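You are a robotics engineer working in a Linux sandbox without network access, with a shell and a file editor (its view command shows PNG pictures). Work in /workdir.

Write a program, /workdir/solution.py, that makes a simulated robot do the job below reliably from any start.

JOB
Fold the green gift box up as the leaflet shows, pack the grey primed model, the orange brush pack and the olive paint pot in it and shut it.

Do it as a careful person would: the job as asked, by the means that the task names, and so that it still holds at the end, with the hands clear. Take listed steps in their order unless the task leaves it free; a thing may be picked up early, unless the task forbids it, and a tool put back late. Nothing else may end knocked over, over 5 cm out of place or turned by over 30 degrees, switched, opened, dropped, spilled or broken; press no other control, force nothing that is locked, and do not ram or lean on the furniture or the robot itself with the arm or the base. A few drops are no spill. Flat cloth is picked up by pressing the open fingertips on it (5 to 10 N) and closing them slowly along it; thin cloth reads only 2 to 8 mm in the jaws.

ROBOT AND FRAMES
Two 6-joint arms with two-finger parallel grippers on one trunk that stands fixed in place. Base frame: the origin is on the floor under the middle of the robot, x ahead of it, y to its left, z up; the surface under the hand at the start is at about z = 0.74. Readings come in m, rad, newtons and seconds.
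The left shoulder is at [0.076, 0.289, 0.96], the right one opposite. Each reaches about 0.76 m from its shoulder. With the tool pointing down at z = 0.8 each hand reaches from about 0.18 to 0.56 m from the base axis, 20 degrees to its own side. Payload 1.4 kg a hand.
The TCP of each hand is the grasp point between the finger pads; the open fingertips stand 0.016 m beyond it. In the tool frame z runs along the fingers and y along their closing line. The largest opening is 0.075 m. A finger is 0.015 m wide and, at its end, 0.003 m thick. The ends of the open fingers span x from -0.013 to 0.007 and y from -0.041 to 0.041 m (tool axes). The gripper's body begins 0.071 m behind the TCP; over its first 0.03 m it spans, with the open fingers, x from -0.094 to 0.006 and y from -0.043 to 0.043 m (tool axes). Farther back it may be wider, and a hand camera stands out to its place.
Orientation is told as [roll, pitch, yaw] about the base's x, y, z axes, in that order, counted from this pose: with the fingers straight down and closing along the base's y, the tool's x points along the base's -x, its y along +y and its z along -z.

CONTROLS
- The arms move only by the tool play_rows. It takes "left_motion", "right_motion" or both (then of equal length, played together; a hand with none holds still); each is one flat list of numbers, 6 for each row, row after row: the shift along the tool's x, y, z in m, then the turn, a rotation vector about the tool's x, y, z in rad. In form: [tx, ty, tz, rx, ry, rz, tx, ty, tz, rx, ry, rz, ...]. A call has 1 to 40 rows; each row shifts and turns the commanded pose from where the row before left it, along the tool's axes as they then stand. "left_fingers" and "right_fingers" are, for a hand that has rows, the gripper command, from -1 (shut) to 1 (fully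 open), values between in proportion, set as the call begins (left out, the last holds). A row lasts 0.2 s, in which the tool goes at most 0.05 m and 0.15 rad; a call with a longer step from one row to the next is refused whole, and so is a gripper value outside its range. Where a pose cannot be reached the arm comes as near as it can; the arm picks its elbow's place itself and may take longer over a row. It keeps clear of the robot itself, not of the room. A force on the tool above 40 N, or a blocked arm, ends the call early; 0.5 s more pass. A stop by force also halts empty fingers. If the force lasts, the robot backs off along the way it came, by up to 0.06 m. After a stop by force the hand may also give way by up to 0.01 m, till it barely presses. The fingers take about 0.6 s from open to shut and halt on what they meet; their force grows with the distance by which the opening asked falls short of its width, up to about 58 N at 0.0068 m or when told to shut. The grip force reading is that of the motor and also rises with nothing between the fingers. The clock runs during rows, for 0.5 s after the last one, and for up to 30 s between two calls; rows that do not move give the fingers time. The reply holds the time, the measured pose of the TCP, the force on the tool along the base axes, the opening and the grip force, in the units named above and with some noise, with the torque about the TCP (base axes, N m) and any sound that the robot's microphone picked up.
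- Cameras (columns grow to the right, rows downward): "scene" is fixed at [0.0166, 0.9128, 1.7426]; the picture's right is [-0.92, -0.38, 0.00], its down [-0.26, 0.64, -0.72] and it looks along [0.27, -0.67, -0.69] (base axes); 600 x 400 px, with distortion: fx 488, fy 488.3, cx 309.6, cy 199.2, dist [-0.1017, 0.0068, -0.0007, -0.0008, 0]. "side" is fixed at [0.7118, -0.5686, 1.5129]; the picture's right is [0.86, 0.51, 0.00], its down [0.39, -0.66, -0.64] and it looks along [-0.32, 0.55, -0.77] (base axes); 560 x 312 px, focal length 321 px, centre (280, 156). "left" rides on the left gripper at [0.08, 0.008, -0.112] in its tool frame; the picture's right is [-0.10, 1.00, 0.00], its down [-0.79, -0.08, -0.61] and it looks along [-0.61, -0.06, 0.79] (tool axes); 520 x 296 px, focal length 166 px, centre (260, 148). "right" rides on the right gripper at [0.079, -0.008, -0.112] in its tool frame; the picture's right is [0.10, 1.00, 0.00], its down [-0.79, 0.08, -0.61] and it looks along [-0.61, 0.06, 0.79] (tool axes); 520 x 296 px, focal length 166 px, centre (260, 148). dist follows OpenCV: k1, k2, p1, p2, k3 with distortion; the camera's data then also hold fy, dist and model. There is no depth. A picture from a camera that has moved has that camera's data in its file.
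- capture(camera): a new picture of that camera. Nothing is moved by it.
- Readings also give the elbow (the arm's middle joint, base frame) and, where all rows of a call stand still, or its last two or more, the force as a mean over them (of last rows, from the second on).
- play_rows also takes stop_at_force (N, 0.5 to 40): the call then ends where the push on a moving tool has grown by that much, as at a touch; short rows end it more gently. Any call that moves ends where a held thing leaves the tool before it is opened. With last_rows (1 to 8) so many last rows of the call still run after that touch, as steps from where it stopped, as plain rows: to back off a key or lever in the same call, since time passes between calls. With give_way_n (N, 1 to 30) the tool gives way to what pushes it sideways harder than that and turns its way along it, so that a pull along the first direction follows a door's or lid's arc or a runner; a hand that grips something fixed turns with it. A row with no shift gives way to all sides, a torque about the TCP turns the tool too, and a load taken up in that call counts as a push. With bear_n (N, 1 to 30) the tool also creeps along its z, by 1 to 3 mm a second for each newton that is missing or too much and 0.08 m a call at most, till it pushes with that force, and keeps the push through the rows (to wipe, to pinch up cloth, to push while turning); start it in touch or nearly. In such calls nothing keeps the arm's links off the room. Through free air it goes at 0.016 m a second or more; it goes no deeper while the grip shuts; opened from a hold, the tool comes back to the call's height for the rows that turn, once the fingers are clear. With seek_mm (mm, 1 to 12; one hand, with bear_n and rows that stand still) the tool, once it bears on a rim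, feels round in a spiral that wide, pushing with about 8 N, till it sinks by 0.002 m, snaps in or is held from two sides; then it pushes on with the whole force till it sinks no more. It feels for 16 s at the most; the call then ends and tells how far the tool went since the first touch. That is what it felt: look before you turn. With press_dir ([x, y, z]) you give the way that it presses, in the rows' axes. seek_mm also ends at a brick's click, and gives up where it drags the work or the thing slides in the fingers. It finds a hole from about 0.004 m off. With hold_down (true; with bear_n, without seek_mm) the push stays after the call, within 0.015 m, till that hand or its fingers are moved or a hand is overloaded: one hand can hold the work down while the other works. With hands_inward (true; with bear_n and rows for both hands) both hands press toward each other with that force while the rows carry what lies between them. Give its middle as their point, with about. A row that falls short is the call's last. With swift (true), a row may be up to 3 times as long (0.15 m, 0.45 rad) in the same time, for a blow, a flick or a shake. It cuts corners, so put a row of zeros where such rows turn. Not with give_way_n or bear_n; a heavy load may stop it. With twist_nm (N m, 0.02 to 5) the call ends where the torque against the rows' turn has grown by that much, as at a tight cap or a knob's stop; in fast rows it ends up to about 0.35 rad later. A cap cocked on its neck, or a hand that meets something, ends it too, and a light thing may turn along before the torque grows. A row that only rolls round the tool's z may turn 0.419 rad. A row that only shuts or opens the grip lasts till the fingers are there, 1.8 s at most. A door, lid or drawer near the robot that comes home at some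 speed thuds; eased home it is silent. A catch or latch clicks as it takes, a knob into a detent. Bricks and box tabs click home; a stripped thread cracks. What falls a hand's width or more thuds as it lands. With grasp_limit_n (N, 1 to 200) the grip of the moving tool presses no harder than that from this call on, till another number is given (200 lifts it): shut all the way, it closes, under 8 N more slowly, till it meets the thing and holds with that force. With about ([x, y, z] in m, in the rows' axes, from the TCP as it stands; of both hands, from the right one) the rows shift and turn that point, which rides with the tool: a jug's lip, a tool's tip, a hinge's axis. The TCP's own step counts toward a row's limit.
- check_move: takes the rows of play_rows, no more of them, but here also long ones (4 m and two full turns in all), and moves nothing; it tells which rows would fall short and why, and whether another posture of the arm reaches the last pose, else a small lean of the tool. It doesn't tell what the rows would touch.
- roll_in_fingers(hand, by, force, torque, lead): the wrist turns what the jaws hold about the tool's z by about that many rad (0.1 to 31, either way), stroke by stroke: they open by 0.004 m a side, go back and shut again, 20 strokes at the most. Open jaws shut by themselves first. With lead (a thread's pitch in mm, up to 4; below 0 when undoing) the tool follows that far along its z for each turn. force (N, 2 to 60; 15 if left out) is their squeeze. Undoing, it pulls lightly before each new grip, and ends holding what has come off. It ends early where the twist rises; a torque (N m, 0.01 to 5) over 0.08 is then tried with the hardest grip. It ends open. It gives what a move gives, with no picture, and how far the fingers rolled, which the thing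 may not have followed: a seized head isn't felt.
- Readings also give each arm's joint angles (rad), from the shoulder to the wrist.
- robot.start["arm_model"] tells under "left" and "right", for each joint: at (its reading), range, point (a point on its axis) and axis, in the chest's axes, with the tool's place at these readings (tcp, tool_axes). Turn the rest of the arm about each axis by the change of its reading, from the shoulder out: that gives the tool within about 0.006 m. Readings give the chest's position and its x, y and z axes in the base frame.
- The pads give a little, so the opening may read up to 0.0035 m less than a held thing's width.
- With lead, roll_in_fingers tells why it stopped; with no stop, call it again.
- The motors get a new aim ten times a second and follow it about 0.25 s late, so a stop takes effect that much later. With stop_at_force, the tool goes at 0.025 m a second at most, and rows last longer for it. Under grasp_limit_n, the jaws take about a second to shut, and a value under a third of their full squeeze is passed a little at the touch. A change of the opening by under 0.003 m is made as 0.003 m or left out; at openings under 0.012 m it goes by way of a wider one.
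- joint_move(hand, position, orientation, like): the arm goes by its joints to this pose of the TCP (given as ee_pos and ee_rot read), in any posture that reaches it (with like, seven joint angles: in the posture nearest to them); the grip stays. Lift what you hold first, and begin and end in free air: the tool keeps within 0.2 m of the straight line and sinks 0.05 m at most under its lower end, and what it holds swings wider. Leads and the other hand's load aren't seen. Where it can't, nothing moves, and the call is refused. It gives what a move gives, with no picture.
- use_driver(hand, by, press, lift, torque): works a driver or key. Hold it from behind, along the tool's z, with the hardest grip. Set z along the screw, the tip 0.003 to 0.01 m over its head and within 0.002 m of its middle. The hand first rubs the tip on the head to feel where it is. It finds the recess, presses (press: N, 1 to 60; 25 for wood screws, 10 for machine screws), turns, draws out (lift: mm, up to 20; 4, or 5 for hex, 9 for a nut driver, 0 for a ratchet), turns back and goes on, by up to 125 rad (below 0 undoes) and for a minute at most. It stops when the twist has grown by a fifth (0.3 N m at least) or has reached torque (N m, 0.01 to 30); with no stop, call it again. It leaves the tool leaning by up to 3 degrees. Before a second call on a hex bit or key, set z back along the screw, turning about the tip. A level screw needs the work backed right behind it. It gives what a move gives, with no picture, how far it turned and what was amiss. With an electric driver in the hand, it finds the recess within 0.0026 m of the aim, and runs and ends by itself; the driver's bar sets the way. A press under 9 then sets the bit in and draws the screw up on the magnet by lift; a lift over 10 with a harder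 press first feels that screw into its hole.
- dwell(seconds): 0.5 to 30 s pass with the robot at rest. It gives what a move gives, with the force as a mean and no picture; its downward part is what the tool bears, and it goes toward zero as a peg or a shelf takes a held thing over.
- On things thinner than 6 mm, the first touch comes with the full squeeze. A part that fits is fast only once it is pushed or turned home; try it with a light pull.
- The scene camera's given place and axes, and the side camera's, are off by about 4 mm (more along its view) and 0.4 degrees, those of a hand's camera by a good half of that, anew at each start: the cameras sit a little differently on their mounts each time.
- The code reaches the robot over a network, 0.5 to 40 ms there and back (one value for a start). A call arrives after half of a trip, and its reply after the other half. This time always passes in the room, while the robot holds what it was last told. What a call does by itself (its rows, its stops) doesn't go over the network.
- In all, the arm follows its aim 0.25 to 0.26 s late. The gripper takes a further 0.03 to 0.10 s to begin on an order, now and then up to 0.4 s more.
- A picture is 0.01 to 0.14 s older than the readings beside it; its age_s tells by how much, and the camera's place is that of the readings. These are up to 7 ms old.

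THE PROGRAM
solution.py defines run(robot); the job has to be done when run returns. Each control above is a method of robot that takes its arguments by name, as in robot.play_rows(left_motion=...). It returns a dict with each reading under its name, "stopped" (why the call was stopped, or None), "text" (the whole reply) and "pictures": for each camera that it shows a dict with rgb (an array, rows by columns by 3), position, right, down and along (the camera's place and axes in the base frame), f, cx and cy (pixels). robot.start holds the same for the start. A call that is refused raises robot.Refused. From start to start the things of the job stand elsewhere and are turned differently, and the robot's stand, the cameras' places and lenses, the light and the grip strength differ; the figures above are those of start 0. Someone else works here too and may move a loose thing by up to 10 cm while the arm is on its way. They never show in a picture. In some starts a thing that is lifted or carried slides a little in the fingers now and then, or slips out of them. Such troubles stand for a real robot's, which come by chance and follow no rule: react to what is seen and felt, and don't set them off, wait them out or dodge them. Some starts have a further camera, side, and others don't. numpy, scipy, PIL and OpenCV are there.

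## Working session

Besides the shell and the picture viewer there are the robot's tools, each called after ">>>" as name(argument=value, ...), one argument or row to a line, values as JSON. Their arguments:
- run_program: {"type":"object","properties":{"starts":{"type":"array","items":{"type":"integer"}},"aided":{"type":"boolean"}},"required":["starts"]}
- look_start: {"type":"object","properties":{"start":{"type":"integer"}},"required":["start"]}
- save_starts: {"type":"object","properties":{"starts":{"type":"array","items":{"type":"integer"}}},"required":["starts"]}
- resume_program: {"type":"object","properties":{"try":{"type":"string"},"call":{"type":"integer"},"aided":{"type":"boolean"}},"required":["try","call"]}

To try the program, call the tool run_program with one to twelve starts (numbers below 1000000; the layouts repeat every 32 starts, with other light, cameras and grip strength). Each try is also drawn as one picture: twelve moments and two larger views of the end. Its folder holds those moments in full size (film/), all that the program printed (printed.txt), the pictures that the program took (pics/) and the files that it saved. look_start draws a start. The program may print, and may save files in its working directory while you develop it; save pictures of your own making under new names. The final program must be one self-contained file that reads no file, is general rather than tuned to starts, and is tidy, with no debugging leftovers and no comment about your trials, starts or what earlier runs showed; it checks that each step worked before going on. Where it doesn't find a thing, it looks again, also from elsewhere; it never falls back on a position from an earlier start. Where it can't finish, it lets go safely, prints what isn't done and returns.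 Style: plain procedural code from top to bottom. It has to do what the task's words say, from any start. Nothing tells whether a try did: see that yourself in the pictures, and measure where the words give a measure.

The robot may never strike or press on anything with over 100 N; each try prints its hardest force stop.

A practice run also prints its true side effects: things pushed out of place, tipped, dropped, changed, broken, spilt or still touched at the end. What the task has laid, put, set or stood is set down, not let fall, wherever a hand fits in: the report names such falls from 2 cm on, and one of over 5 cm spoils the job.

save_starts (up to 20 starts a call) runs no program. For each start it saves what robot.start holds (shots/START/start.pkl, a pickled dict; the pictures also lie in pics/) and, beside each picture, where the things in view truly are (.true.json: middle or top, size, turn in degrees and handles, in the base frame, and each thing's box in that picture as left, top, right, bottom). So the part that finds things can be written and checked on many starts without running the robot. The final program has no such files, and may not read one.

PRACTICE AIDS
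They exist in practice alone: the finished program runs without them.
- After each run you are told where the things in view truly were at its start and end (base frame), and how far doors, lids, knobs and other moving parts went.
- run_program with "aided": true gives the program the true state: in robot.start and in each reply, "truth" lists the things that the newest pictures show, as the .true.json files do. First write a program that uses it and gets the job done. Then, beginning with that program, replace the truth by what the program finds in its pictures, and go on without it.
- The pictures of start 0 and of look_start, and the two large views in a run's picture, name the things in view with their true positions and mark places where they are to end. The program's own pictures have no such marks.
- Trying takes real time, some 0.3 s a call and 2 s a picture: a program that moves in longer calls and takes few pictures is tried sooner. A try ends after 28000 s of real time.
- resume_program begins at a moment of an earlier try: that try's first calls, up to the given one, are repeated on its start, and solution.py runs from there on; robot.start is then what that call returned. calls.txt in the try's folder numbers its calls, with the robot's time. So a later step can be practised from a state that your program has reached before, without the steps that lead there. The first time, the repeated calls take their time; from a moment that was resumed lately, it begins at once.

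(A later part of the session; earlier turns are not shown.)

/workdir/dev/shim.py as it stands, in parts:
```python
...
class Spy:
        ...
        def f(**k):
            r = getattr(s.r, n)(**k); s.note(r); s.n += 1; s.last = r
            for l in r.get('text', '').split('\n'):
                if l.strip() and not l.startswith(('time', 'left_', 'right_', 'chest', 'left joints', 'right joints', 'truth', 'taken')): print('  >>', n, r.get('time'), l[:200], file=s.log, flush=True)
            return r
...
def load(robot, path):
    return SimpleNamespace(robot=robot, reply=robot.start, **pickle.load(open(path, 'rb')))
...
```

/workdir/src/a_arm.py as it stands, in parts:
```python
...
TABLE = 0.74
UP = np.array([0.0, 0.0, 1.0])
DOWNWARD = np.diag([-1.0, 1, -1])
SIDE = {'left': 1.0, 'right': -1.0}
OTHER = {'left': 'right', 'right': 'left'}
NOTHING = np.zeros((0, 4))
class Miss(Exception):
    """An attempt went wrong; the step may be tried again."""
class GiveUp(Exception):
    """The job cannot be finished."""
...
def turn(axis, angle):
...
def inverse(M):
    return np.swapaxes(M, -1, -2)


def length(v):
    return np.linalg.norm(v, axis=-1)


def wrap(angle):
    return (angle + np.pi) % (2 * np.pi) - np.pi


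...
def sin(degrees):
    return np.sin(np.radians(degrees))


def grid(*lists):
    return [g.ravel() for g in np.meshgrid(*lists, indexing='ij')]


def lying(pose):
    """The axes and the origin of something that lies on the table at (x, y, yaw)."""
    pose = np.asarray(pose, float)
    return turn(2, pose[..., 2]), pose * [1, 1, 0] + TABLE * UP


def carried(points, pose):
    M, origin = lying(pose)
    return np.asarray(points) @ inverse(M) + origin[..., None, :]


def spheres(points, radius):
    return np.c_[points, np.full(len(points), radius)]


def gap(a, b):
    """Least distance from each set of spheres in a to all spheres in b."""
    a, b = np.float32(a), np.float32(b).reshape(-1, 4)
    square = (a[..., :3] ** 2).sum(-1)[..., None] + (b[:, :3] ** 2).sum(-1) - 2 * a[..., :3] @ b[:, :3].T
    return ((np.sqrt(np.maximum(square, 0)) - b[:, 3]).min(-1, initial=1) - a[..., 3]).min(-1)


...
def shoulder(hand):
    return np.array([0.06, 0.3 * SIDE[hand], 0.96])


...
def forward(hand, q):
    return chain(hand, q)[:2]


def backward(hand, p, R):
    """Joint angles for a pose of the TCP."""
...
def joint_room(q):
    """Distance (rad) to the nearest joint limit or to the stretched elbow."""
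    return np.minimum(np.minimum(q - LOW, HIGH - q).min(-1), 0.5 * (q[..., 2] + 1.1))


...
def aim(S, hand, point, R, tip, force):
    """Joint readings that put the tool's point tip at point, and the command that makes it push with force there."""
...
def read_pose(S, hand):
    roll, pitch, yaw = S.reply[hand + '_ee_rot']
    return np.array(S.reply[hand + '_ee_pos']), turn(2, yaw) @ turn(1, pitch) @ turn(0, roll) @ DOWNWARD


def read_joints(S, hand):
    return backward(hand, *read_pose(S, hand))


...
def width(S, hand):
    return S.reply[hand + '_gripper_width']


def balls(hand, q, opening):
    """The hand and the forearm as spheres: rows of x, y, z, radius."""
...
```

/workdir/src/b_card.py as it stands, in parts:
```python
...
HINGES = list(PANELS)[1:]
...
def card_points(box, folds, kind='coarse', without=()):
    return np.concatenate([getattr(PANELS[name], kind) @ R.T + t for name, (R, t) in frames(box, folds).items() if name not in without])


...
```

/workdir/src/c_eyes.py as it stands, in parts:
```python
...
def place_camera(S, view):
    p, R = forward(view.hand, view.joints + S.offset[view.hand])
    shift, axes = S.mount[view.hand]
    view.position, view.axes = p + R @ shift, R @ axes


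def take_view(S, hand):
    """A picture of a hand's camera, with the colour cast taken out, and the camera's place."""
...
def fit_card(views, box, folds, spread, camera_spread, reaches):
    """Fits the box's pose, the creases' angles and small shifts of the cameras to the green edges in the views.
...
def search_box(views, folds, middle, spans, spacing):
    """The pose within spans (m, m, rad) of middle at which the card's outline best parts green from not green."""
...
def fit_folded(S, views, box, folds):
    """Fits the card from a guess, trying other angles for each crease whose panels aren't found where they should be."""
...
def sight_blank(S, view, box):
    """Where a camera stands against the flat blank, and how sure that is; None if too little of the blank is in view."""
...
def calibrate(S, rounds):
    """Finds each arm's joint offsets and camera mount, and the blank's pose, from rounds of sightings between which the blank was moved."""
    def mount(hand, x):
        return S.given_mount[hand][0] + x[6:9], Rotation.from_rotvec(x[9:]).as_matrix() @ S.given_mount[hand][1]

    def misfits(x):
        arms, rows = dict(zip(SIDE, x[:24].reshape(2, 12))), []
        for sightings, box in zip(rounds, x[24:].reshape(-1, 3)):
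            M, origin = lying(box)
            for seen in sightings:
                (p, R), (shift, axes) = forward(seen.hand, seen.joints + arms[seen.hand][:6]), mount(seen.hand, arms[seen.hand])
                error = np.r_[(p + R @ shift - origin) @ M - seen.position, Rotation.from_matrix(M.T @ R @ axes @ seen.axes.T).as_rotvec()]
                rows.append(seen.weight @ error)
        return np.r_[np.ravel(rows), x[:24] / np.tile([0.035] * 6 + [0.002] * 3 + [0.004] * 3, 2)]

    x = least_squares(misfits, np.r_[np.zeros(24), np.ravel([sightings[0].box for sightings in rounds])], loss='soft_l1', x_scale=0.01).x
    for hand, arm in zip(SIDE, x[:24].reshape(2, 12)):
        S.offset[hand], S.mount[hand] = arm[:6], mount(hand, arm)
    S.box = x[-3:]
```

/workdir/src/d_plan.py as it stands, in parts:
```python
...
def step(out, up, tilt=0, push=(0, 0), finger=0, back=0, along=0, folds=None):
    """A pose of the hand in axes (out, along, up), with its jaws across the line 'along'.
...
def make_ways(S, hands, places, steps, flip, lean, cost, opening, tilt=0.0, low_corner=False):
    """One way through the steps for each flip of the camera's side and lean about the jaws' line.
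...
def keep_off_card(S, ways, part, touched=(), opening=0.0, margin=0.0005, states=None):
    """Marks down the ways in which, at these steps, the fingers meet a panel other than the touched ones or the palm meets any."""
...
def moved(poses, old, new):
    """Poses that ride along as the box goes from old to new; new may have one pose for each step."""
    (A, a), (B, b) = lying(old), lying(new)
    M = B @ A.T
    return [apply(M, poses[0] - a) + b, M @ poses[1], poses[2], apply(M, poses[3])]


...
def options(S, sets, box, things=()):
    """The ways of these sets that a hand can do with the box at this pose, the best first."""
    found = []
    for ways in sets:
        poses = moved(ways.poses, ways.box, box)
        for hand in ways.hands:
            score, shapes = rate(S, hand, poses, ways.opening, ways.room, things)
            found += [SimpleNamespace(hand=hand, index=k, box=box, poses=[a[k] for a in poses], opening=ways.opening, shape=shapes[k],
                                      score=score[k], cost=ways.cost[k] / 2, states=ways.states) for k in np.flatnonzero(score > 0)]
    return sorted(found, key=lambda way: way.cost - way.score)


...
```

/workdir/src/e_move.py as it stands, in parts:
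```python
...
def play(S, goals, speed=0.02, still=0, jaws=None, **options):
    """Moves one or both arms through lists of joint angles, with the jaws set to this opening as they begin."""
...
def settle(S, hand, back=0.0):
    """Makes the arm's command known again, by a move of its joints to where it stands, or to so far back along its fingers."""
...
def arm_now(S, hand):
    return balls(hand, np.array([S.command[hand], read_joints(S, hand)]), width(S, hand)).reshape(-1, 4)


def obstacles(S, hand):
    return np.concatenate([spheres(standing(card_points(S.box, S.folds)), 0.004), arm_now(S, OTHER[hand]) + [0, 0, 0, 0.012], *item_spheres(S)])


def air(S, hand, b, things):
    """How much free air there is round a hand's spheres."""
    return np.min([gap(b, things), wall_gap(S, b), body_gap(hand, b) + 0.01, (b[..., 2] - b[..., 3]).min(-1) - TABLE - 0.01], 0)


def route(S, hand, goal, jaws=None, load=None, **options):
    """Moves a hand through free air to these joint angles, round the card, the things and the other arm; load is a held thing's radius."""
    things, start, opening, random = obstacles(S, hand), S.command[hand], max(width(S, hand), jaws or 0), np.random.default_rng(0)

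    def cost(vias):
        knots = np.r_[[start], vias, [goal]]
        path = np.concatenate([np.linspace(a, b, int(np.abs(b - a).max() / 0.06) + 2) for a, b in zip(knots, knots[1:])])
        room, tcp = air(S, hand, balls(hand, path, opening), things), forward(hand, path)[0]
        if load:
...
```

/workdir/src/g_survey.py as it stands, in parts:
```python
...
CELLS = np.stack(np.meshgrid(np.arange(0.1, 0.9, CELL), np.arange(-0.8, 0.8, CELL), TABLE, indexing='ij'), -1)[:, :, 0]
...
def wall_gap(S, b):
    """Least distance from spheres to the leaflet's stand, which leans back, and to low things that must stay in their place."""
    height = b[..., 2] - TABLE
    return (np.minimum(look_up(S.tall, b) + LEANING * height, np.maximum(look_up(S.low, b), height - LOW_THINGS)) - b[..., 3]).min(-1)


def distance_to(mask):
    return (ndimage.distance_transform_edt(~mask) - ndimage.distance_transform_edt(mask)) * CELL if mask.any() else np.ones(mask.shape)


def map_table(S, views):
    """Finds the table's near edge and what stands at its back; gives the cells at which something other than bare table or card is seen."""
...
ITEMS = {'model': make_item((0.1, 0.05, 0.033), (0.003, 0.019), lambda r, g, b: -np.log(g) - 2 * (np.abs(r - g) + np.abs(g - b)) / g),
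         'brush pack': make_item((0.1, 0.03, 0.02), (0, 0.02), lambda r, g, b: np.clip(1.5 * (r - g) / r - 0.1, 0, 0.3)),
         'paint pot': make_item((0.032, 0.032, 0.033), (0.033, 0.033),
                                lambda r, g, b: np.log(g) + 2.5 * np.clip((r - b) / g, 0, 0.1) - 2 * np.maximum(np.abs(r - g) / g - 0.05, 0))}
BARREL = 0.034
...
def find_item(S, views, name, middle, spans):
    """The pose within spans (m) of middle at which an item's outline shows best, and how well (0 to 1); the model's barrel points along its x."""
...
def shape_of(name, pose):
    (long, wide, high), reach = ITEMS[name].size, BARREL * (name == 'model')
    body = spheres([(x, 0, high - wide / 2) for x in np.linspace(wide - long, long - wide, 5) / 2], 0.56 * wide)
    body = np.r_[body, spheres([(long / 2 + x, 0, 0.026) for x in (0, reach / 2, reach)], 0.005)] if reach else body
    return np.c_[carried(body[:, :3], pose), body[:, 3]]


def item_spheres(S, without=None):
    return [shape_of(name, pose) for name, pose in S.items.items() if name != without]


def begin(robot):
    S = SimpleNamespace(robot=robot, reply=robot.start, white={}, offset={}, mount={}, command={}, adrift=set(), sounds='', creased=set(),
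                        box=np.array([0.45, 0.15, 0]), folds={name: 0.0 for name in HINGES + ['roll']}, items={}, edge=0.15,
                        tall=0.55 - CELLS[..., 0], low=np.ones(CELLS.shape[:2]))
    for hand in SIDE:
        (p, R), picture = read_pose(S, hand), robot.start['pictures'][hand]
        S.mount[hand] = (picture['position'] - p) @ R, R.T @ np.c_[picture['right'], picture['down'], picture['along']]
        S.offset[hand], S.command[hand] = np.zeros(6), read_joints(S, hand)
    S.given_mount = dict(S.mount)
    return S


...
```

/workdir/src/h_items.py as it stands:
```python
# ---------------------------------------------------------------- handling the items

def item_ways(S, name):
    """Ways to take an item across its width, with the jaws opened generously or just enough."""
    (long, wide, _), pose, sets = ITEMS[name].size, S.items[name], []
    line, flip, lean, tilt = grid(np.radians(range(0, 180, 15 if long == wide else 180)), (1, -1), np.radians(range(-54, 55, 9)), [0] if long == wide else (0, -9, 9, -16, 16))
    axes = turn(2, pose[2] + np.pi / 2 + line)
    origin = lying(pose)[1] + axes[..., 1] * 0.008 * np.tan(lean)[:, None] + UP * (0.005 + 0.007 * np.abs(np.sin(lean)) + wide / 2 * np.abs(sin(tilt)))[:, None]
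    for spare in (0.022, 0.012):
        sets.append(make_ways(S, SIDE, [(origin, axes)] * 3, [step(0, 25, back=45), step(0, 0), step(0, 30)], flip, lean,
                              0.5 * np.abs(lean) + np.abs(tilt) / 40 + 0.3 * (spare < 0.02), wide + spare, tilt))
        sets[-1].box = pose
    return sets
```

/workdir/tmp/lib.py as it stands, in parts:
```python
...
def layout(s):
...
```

```bash
cd /workdir; python3 - <<'E'
s=open('src/e_move.py').read()
a=s.index("def route(")
s=s[:a]+'''def route(S, hand, goal, jaws=None, load=NOTHING, **options):
    """Moves a hand through free air to these joint angles, round the card, the things and the other arm; load is a held thing in the tool frame."""
    things, start, opening, random = obstacles(S, hand), S.command[hand], max(width(S, hand), jaws or 0), np.random.default_rng(0)

    def cost(vias):
        knots = np.r_[[start], vias, [goal]]
        path = np.concatenate([np.linspace(a, b, int(np.abs(b - a).max() / 0.06) + 2) for a, b in zip(knots, knots[1:])])
        room, (tcp, R) = air(S, hand, balls(hand, path, opening), things), forward(hand, path)
        if len(load):
            b = np.dstack([tcp[:, None] + load[:, :3] @ inverse(R), np.tile(load[:, 3], (len(path), 1))])
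            room = np.minimum(room, np.minimum(gap(b, things), wall_gap(S, b))) + 0.015
        need = np.min([0.03 + 0 * room, room[0] + 0.2 * length(tcp - tcp[0]), room[-1] + 0.2 * length(tcp - tcp[-1])], 0)
        lack = np.maximum(need - room, 0)
        return (lack ** 2).sum() * 4000 + length(np.diff(knots, axis=0)).sum() + 100 * np.maximum(0.04 - joint_room(vias), 0).sum(), lack.max()

    def shifted(q, back, rise):
        p, R = forward(hand, q)
        other = backward(hand, p - back * R[:, 2] + max(TABLE + rise - p[2], 0) * UP, R)
        return other if joint_room(other) > 0.04 else q

    ends = [(0, 0), (0.04, 0), (0, 0.09), (0, 0.14), (0.08, 0.2)]
    best = min([np.array([shifted(start, *a), shifted(goal, *b)]) for a in ends for b in ends], key=lambda vias: cost(vias)[0])
    least = cost(best)
    for k in range(300):
        if least[1] < 0.004:
            break
        trial = best + random.normal(0, (0.12 if len(load) else 0.35) * 0.994 ** k, (2, 6)) * (random.random((2, 6)) < 0.4)
        outcome = cost(trial)
        if outcome[0] < least[0]:
            best, least = trial, outcome
    play(S, {hand: [*best, goal]}, 0.02 if len(load) else 0.045, jaws=jaws, **options)


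def home(hand):
    return backward(hand, np.array([0.27, 0.42 * SIDE[hand], 1.0]), turn(1, -0.25) @ DOWNWARD)


def camera_joints(S, hand, eye, target, heading):
    """Joint angles that put a hand's camera at eye, with target in the clear part of its picture; heading is where the picture's foot points."""
    ahead = (target - eye) / length(target - eye)[..., None]
    across = np.cross(ahead, -turn(2, heading)[..., 0])
    across /= length(across)[..., None]
    R = np.stack([np.cross(across, ahead), across, ahead], -1) @ turn(1, 0.42)
    return backward(hand, eye - R @ S.mount[hand][0], R) - S.offset[hand]


def view_from(S, hand, eye, target, heading):
    """A list with a view of the table at target from as near to this place and heading (degrees) as is free; empty if nothing near is."""
    changes = np.stack(grid(np.arange(-0.2, 0.11, 0.04), np.arange(-0.36, 0.37, 0.04), (-0.04, 0, 0.04), (0, -20, 20, -40, 40)), 1)
    changes = changes[np.argsort(length(changes * [1, 1, 1.2, 0.003]))]
    q = camera_joints(S, hand, eye + changes[:, :3], np.r_[target[:2], TABLE], np.radians(heading + changes[:, 3]))
    q = q[joint_room(q) > 0.1][:200]
    free = q[air(S, hand, balls(hand, q, 0.0), obstacles(S, hand)) > 0.035]
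    if len(free):
        route(S, hand, free[0], 0.0, still=2, grasp_limit_n=200)
    return [take_view(S, hand) for _ in free[:1]]


def joints_of(S, way, steps):
    """The joint readings and commands for these steps of a way, where the box, or the item that the way is for, now stands."""
    return aim(S, way.hand, *[a[list(steps)] for a in moved(way.poses, way.box, S.box if way.at is None else way.at)])


def follow(S, way, steps, speed=0.02, fix=0, **options):
    """Plays steps of a way; fix is how often the joints' friction is then made up for."""
    rest, command = joints_of(S, way, steps)
    play(S, {way.hand: command}, speed, **options)
    for _ in range(fix):
        play(S, {way.hand: [S.command[way.hand] + 0.7 * (rest[-1] - read_joints(S, way.hand))]}, speed)


def together(S, parts, speed=0.015, **options):
    """Plays steps of two ways at once; parts has each way with its steps."""
    play(S, {way.hand: joints_of(S, way, steps)[1] for way, steps in parts}, speed, **options)


def make_room(S, way):
    """Sends the other hand away if it is near where this way leads."""
    other = OTHER[way.hand]
    if gap(way.shape.reshape(-1, 4), arm_now(S, other)) < 0.05:
        route(S, other, home(other))


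def arrive(S, way, jaws=None):
    route(S, way.hand, joints_of(S, way, [0])[1][0], way.opening if jaws is None else jaws, still=1, grasp_limit_n=200)


def let_go(S):
    """After a mishap: takes the load off both hands, opens them a little and draws them back."""
    for hand in SIDE:
        if hand in S.adrift:
            settle(S, hand)
        play(S, {hand: [read_joints(S, hand)]}, 0.02, 3, min(width(S, hand) + 0.016, 0.075), grasp_limit_n=200)
    for hand in SIDE:
        p, R = forward(hand, S.command[hand])
        if p[2] < TABLE + 0.2:
            back = backward(hand, p - 0.05 * R[:, 2] + 0.01 * UP, R)
            play(S, {hand: [back if joint_room(back) > 0.03 else S.command[hand]]}, 0.015)
        route(S, hand, home(hand))
'''
open('src/e_move.py','w').write(s)
s=open('src/d_plan.py').read()
s=s.replace("cost=ways.cost[k] / 2, states=ways.states)","cost=ways.cost[k] / 2, at=None)")
open('src/d_plan.py','w').write(s)
s=open('src/c_eyes.py').read()
s=s.replace("""    x = least_squares(misfits, np.r_[np.zeros(24), np.ravel([sightings[0].box for sightings in rounds])], loss='soft_l1', x_scale=0.01).x
    for hand, arm in zip(SIDE, x[:24].reshape(2, 12)):
        S.offset[hand], S.mount[hand] = arm[:6], mount(hand, arm)
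    S.box = x[-3:]
""","""    result = least_squares(misfits, np.r_[np.zeros(24), np.ravel([sightings[0].box for sightings in rounds])], loss='soft_l1', x_scale=0.01)
    for hand, arm in zip(SIDE, result.x[:24].reshape(2, 12)):
        S.offset[hand], S.mount[hand] = arm[:6], mount(hand, arm)
    S.box = result.x[-3:]
    return length(result.fun[:-24].reshape(-1, 6))[-len(rounds[-1]):]
""")
s=s.replace("""from rounds of sightings between which the blank was moved.\"\"\"""","""from rounds of sightings between which the blank was moved.

    Gives how badly each sighting of the last round fits.\"\"\"""")
open('src/c_eyes.py','w').write(s)
s=open('src/g_survey.py').read()
a=s.index("def begin(")
s=s[:a].rstrip()+'\n'
open('src/g_survey.py','w').write(s)
E
cat > src/h_look.py <<'E'
# ---------------------------------------------------------------- looking

# For the left hand (the right one mirrors them): the camera's place, the point looked at, and the heading.
ROOM_VIEWS = (((0.36, 0.33, 1.08), (0.45, 0.12), -80), ((0.24, 0.22, 1.1), (0.42, 0.05), -30), ((0.25, 0.1, 1.12), (0.6, 0.1), 0),
              ((0.36, 0.12, 1.08), (0.45, 0.25), 70), ((0.25, 0.33, 1.1), (0.38, 0.36), 10))
# The same, with the camera's place and the point looked at counted from the box.
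BLANK_VIEWS = (((-0.12, 0.2, 0.3), (0, 0.02), -50), ((0.04, 0.2, 0.24), (0.02, 0.06), -110), ((-0.15, 0.04, 0.2), (-0.02, 0.06), 0),
               ((0, 0, 0.24), (0.02, 0.1), 70), ((-0.04, 0.02, 0.22), (0.06, -0.04), -40))
BOX_VIEWS = (((-0.12, 0.22, 0.31), (0, 0.01), -50), ((0.03, 0.24, 0.27), (0, 0), -95), ((-0.16, 0.05, 0.3), (0, 0), -10))


def tour(S, places, origin=(0, 0, 0)):
    views = []
    for hand, side in SIDE.items():
        if len(places) > 1:
            route(S, OTHER[hand], home(OTHER[hand]))
        for eye, target, heading in places:
            views += view_from(S, hand, np.add(origin, np.multiply(eye, [1, side, 1])), np.add(origin[:2], np.multiply(target, [1, side])), side * heading)
    return views


def over_box(S):
    return np.r_[card_points(S.box, S.folds).mean(0)[:2], TABLE]


def take_bearings(S, places, near_box):
    """Looks at the flat blank from many places and calibrates both arms on it; gives the views."""
    for _ in range(3):
        views = tour(S, places, over_box(S) if near_box else (0, 0, 0))
        box = search_box(views[1::3], S.folds, *((S.box, (0.125, 0.125, 0.6)) if near_box else ((0.47, 0.15, 0), (0.2, 0.35, np.pi))), 0.025)
        sightings = [seen for seen in (sight_blank(S, view, box) for view in views) if seen]
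        if all(sum(seen.hand == hand for seen in sightings) >= 2 for hand in SIDE) and np.percentile(calibrate(S, S.rounds + [sightings]), 85) < 8:
            S.rounds.append(sightings)
            for view in views:
                place_camera(S, view)
            return views
    raise GiveUp('the flat blank was not found')


def spot_items(S, views, names):
    for name in names:
        pose, quality = find_item(S, views, name, (0.5, 0), (0.3, 0.46))
        S.items.pop(name, None)
        if quality > 0.5:
            S.items[name] = pose


def seek_item(S, name):
    """Looks for an item all over the table, from other places each time."""
    for places in (ROOM_VIEWS[1::3], ROOM_VIEWS[::2], ROOM_VIEWS):
        spot_items(S, tour(S, places), [name])
        if name in S.items:
            return
    raise GiveUp(f'the {name} was not found')


def survey(S):
    views = take_bearings(S, ROOM_VIEWS, False)
    low = map_table(S, views)
    spot_items(S, views[1::2] + views[-2:-1], ITEMS)
    for name in ITEMS:
        if name not in S.items:
            seek_item(S, name)
    for x, y, _, radius in np.concatenate(item_spheres(S)):
        low &= length(CELLS[..., :2] - [x, y]) > radius + 0.04
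    S.low = distance_to(ndimage.binary_opening(low, iterations=3))


def look(S):
    """Finds the box's pose and the angles of its creases anew."""
    views = []
    for places in BOX_VIEWS:
        views += tour(S, [places], over_box(S))
        fit = fit_folded(S, views, S.box, S.folds)
        if fit.found.sum() < 0.65 * fit.due.sum():
            other = fit_folded(S, views, search_box(views, S.folds, S.box, (0.12, 0.12, 0.7), 0.015), S.folds)
            fit = max(fit, other, key=lambda f: f.merit)
        if fit.found.sum() > max(0.6 * fit.due.sum(), 60):
            break
    if fit.found.sum() < max(0.45 * fit.due.sum(), 40):
        raise GiveUp('the box was lost from sight')
    S.box = fit.box
    S.folds.update({name: fit.folds[name] for name in S.creased})


def glance(S, hand):
    """Checks from where a hand is that the box is still in its place."""
    fit = fit_card([take_view(S, hand)], S.box, S.folds, np.r_[0.004, 0.004, 0.02, np.full(len(HINGES), 0.02)], (0.001, 0.003), (6, 4, 3, 2))
    if fit.due.sum() > 30 and fit.found.sum() < 0.3 * fit.due.sum():
        raise Miss('the box is not where it was')
    return fit


def begin(robot):
    S = SimpleNamespace(robot=robot, reply=robot.start, white={}, offset={}, mount={}, command={}, adrift=set(), sounds='', rounds=[],
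                        box=np.array([0.45, 0.15, 0]), folds={name: 0.0 for name in HINGES + ['roll']}, creased=set(), items={}, packed=[],
                        edge=0.15, tall=0.55 - CELLS[..., 0], low=np.ones(CELLS.shape[:2]))
    for hand in SIDE:
        (p, R), picture = read_pose(S, hand), robot.start['pictures'][hand]
        S.mount[hand] = (picture['position'] - p) @ R, R.T @ np.c_[picture['right'], picture['down'], picture['along']]
        S.offset[hand], S.command[hand] = np.zeros(6), read_joints(S, hand)
    S.given_mount = dict(S.mount)
    return S
E
rm src/h_items.py; cat > src/i_items.py <<'E'
# ---------------------------------------------------------------- handling the items

GENTLE = 10
ASIDE = -0.215


def item_ways(S, name):
    """Ways to take an item across its width, with the jaws opened generously or just enough. Steps: near, at, lifted, over the box's rim."""
    (long, wide, _), pose, sets = ITEMS[name].size, S.items[name], []
    lines, tilts = (range(0, 180, 15), [0]) if long == wide else ([0], (0, -9, 9, -16, 16))
    line, flip, lean, tilt = grid(np.radians(lines), (1, -1), np.radians(range(-54, 55, 9)), tilts)
    axes, height = turn(2, pose[2] + np.pi / 2 + line), 0.006 + 0.007 * np.abs(np.sin(lean)) + wide / 2 * np.abs(sin(tilt))
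    origin = lying(pose)[1] + axes[..., 1] * 0.008 * np.tan(lean)[:, None] + UP * height[:, None]
    for spare in (0.022, 0.012):
        ways = make_ways(S, SIDE, [(origin, axes)] * 4, [step(0, 25, back=40), step(0, 0), step(0, 25), step(0, 64)], flip, lean,
                         0.5 * np.abs(lean) + np.abs(tilt) / 40 + 0.3 * (spare < 0.02), wide + spare, tilt)
        ways.box = pose
        sets.append(keep_off_card(S, ways, [0, 1], opening=ways.opening))
    return sets


def transfer(S, name, goals):
    """The score, the way and the goal that best take an item from where it lies to one of the goals, each given with its cost."""
    things, best, top = item_spheres(S, name), (0, None, None), -1
    for ways in item_ways(S, name):
        grips = options(S, [ways], ways.box, things)[:60]
        chosen = [way.index for way in grips]
        for goal, cost in goals if grips else ():
            there = SimpleNamespace(hands={way.hand for way in grips}, box=goal, poses=moved([a[chosen] for a in ways.poses], ways.box, goal), states=ways.states,
                                    opening=ITEMS[name].size[1] + 0.008, room=np.ones(len(grips)), cost=np.zeros(len(grips)))
            for end in options(S, [keep_off_card(S, there, [1], opening=there.opening, margin=-0.002)], goal, things):
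                way, score = grips[end.index], min(end.score, grips[end.index].score)
                if end.hand == way.hand and score - way.cost - cost > top:
                    best, top = (score, way, goal), score - way.cost - cost
    return best


def places_aside(S, name):
    """Free places on the table to the right of where the box is folded, each with its cost."""
    poses = np.stack(grid(np.arange(S.edge + 0.04, 0.6, 0.02), np.arange(-0.46, 0, 0.02), np.radians(range(-180, 180, 30))), 1)
    own = shape_of(name, (0, 0, 0))
    b = np.dstack([carried(own[:, :3] - TABLE * UP, poses), np.tile(own[:, 3], (len(poses), 1))])
    card = spheres(card_points(S.box, S.folds), 0)
    room = np.min([gap(b, np.concatenate([card, *item_spheres(S, name)])), wall_gap(S, b), (b[..., 0] - b[..., 3]).min(1) - S.edge + 0.01], 0)
    cost = 8 * np.maximum(0.04 - room, 0) + 5 * np.maximum((b[..., 1] + b[..., 3]).max(1) - ASIDE + 0.01, 0) + 0.3 * length(poses[:, :2] - S.items[name][:2])
    cost += 0.05 * np.abs(wrap(poses[:, 2] - S.items[name][2])) + 2 * np.maximum(length(poses[:, :2] - shoulder('right')[:2]) - 0.44, 0)
    order = np.argsort(np.where(room > 0.012, cost, 9))
    return [(poses[k], cost[k]) for k in np.r_[order[:8], order[8:400:25]] if room[k] > 0.012]


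def places_in_box(S, name):
    """The model goes along the back wall, the brush pack along the front wall, and the pot beside the pack."""
    if name == 'model':
        spots = [(-s * BARREL / 2, y, 90 - 90 * s) for y in (0.028, 0.025) for s in (1, -1)]
    elif name == 'brush pack':
        spots = [(-0.021 * s, -0.029, yaw) for s in (1, -1) for yaw in (0, 180)]
    else:
        beside = -np.sign((S.items['brush pack'] - S.box) @ turn(2, S.box[2])[:, 0])
        spots = [(0.055 * beside, -0.029, yaw) for yaw in range(0, 360, 20)]
    return [(np.r_[carried([(x, y, 0)], S.box)[0, :2], S.box[2] + np.radians(yaw)], 0) for x, y, yaw in spots]


def sight_item(S, hand, name, span):
    """Finds an item from close by, near where it was thought to be; gives how far off it was (m, with its turn)."""
    old, (pose, quality) = S.items[name], find_item(S, [take_view(S, hand)], name, S.items[name][:2], (span, span))
    if quality < 0.45:
        del S.items[name]
        raise Miss(f'the {name} is not where it was')
    if name != 'model':
        pose[2] = old[2] + (name == 'brush pack') * wrap(2 * (pose[2] - old[2])) / 2
    S.items[name] = pose
    return length(pose[:2] - old[:2]) + 0.05 * abs(wrap(pose[2] - old[2]))


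def rake(S, name):
    """Draws an item that is too far off to be taken toward the robot, with the fingertips set down behind it."""
    pose, sets = S.items[name], []
    for hand in SIDE:
        heading, lean = grid(np.arctan2(*(pose[:2] - shoulder(hand)[:2])[::-1]) + np.radians([0, -15, 15]), np.radians([30, 36, 42, 48]))
        axes, body = turn(2, heading - np.pi / 2), shape_of(name, pose)[:5]
        beyond = (axes[..., 1] @ (body[:, :3] - lying(pose)[1]).T).max(1) + body[0, 3] + 0.012
        places = [(lying(pose)[1] + axes[..., 1] * (beyond - d)[:, None], axes) for d in (-0.008, -0.008, 0.02, 0.085, 0.07)]
        steps = [step(0, 65), step(0, 11), step(0, 9), step(0, 9, along=-1.5), step(0, 65)]
        sets.append(make_ways(S, [hand], places, steps, -np.ones(len(lean)), lean, lean / 2, 0.025))
    for way in options(S, sets, S.box, item_spheres(S, name))[:1]:
        make_room(S, way)
        arrive(S, way)
        if sight_item(S, way.hand, name, 0.11) < 0.012:
            follow(S, way, [1], 0.012, fix=1)
            follow(S, way, [2, 3, 4], 0.01)
            S.items[name] = pose - 0.06 * np.r_[(way.poses[0][0] - way.poses[0][4])[:2], 0] / 0.078
            sight_item(S, way.hand, name, 0.05)
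        return
    raise GiveUp(f'the {name} is out of reach')


def carry_item(S, name, way, goal, boxed):
    """Takes an item and sets it down at goal."""
    hand, wide, way.at = way.hand, ITEMS[name].size[1], S.items[name]
    make_room(S, way)
    arrive(S, way)
    if sight_item(S, hand, name, 0.11) > 0.02:
        return
    way.at = S.items[name]
    follow(S, way, [0], 0.012, fix=1)
    if sight_item(S, hand, name, 0.02) > 0.008:
        return
    way.at = S.items[name]
    follow(S, way, [1], 0.012, fix=1)
    del S.items[name]
    play(S, {hand: [S.command[hand]]}, still=6, jaws=0, grasp_limit_n=GENTLE)
    if not wide - 0.008 < width(S, hand) < wide + 0.006:
        raise Miss(f'the {name} is not between the fingers')
    (p, R), body = forward(hand, joints_of(S, way, [1])[0][0]), shape_of(name, way.at)
    follow(S, way, [2], 0.012)
    way.at = goal
    route(S, hand, joints_of(S, way, [2 + boxed])[1][0], load=np.c_[(body[:, :3] - p) @ R, body[:, 3]])
    follow(S, way, [2 + boxed], fix=2)
    if width(S, hand) < wide - 0.008:
        raise Miss(f'the {name} slipped out')
    rest = joints_of(S, way, [2 + boxed, 2, 1])[1]
    play(S, {hand: S.command[hand] + rest[1:] - rest[0]}, (0.012, 0.006), still=1)
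    play(S, {hand: [S.command[hand]]}, still=3, jaws=wide + 0.009)
    S.items[name] = goal
    play(S, {hand: S.command[hand] + rest[1::-1] - rest[2]}, 0.012)
    follow(S, way, [3], 0.015)
    sight_item(S, hand, name, 0.02)


def in_the_way(S, name):
    if name not in S.items:
        seek_item(S, name)
    b = shape_of(name, S.items[name])
    return (b[:, 1] + b[:, 3]).max() > ASIDE + 0.02


def set_aside(S, names):
    """Sets the one of these items that is easiest to take down out of the way."""
    plans = [(*transfer(S, name, places_aside(S, name)), name) for name in names]
    score, way, goal, name = max(plans, key=lambda plan: plan[0])
    if score > 0.2:
        carry_item(S, name, way, goal, False)
    else:
        rake(S, max(names, key=lambda name: S.items[name][0]))


def is_packed(S, name):
    if name not in S.items:
        seek_item(S, name)
    local = (shape_of(name, S.items[name])[:, :3] - lying(S.box)[1]) @ turn(2, S.box[2])
    return (np.abs(local[:, :2]) + 0.85 * shape_of(name, S.items[name])[:, 3:] < [0.082, 0.063]).all()


def pack(S, name):
    score, way, goal = transfer(S, name, places_in_box(S, name))
    if score > 0.1:
        carry_item(S, name, way, goal, True)
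    else:
        set_aside(S, [name])
E
cat > tmp/t.py <<'E'
exec(open('/workdir/tmp/lib.py').read())
for s in (22,8,15,4,0):
    S=layout(s); S.low=distance_to((np.abs(CELLS[...,0]-0.44)<0.11)&(np.abs(CELLS[...,1]+0.44)<0.11)); print(s,end=' ')
    for _ in range(3):
        names=[n for n in ITEMS if in_the_way(S,n)]
        if not names: break
        t=time.time(); sc,way,goal,n=max([(*transfer(S,n,places_aside(S,n)),n) for n in names],key=lambda p:p[0])
        print('|',n,round(sc,2),way and way.hand,goal,round(time.time()-t,1),end=' ')
        if way: S.items[n]=goal
    print()
    S.box=np.array([0.43,0.04,0.3]); S.folds.update({n:90 for n in HINGES}); S.folds.update({'back wall':42,'lid':0,'flap':60})
    for n in ITEMS:
        t=time.time(); sc,way,goal=transfer(S,n,places_in_box(S,n)); print('    pack',n,round(sc,2),way and (way.hand,round(way.cost,2)),goal,round(time.time()-t,1))
        if way: S.items[n]=goal; assert is_packed(S,n)
E
python3 tmp/t.py
```

```text
22 | model 0.8 right [ 0.495 -0.26  -3.142] 1.4 | paint pot 0.8 right [ 0.295 -0.28  -1.047] 0.8 
    pack model 0.8 ('right', np.float64(0.08)) [0.438 0.072 3.442] 0.1
    pack brush pack 0.63 ('left', np.float64(0.24)) [0.419 0.006 0.3  ] 0.2
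    pack paint pot 0.6 ('right', np.float64(0.08)) [0.491 0.029 0.3  ] 0.5
8 | brush pack 0.8 right [ 0.44 -0.26  0.  ] 1.3 | paint pot 0.8 right [ 0.56  -0.26  -1.571] 0.9 | model 0.36 right [ 0.48  -0.18  -3.142] 0.2 
    pack model 0.8 ('right', np.float64(0.08)) [0.438 0.072 3.442] 0.1
    pack brush pack 0.37 ('right', np.float64(0.0)) [0.419 0.006 0.3  ] 0.1
    pack paint pot 0.8 ('right', np.float64(0.12)) [0.491 0.029 3.442] 0.5
15 | paint pot 0.8 right [ 0.4   -0.28  -1.047] 0.6 | model 0 None None 0.1 | model 0 None None 0.1 
    pack model 0 None None 0.1
    pack brush pack 0.77 ('right', np.float64(0.0)) [0.419 0.006 0.3  ] 0.1
    pack paint pot 0.8 ('right', np.float64(0.08)) [0.491 0.029 0.3  ] 0.5
4 | model 0.8 right [ 0.425 -0.26   0.   ] 1.2 | brush pack 0.8 right [ 0.585 -0.28   2.094] 0.9 | paint pot 0.8 right [ 0.325 -0.28   2.618] 0.7 
    pack model 0.8 ('right', np.float64(0.04)) [0.405 0.062 0.3  ] 0.1
    pack brush pack 0.5 ('right', np.float64(0.12)) [0.459 0.019 3.442] 0.1
    pack paint pot 0.8 ('right', np.float64(0.04)) [ 0.386 -0.004  1.696] 0.7
0 | model 0.8 right [ 0.365 -0.26   0.   ] 1.9 | paint pot 0.8 right [ 0.505 -0.22  -2.618] 0.7 
    pack model 0.8 ('right', np.float64(0.04)) [0.405 0.062 0.3  ] 0.1
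    pack brush pack 0 None None 0.1
    pack paint pot 0.8 ('right', np.float64(0.08)) [0.491 0.029 2.045] 0.5
```

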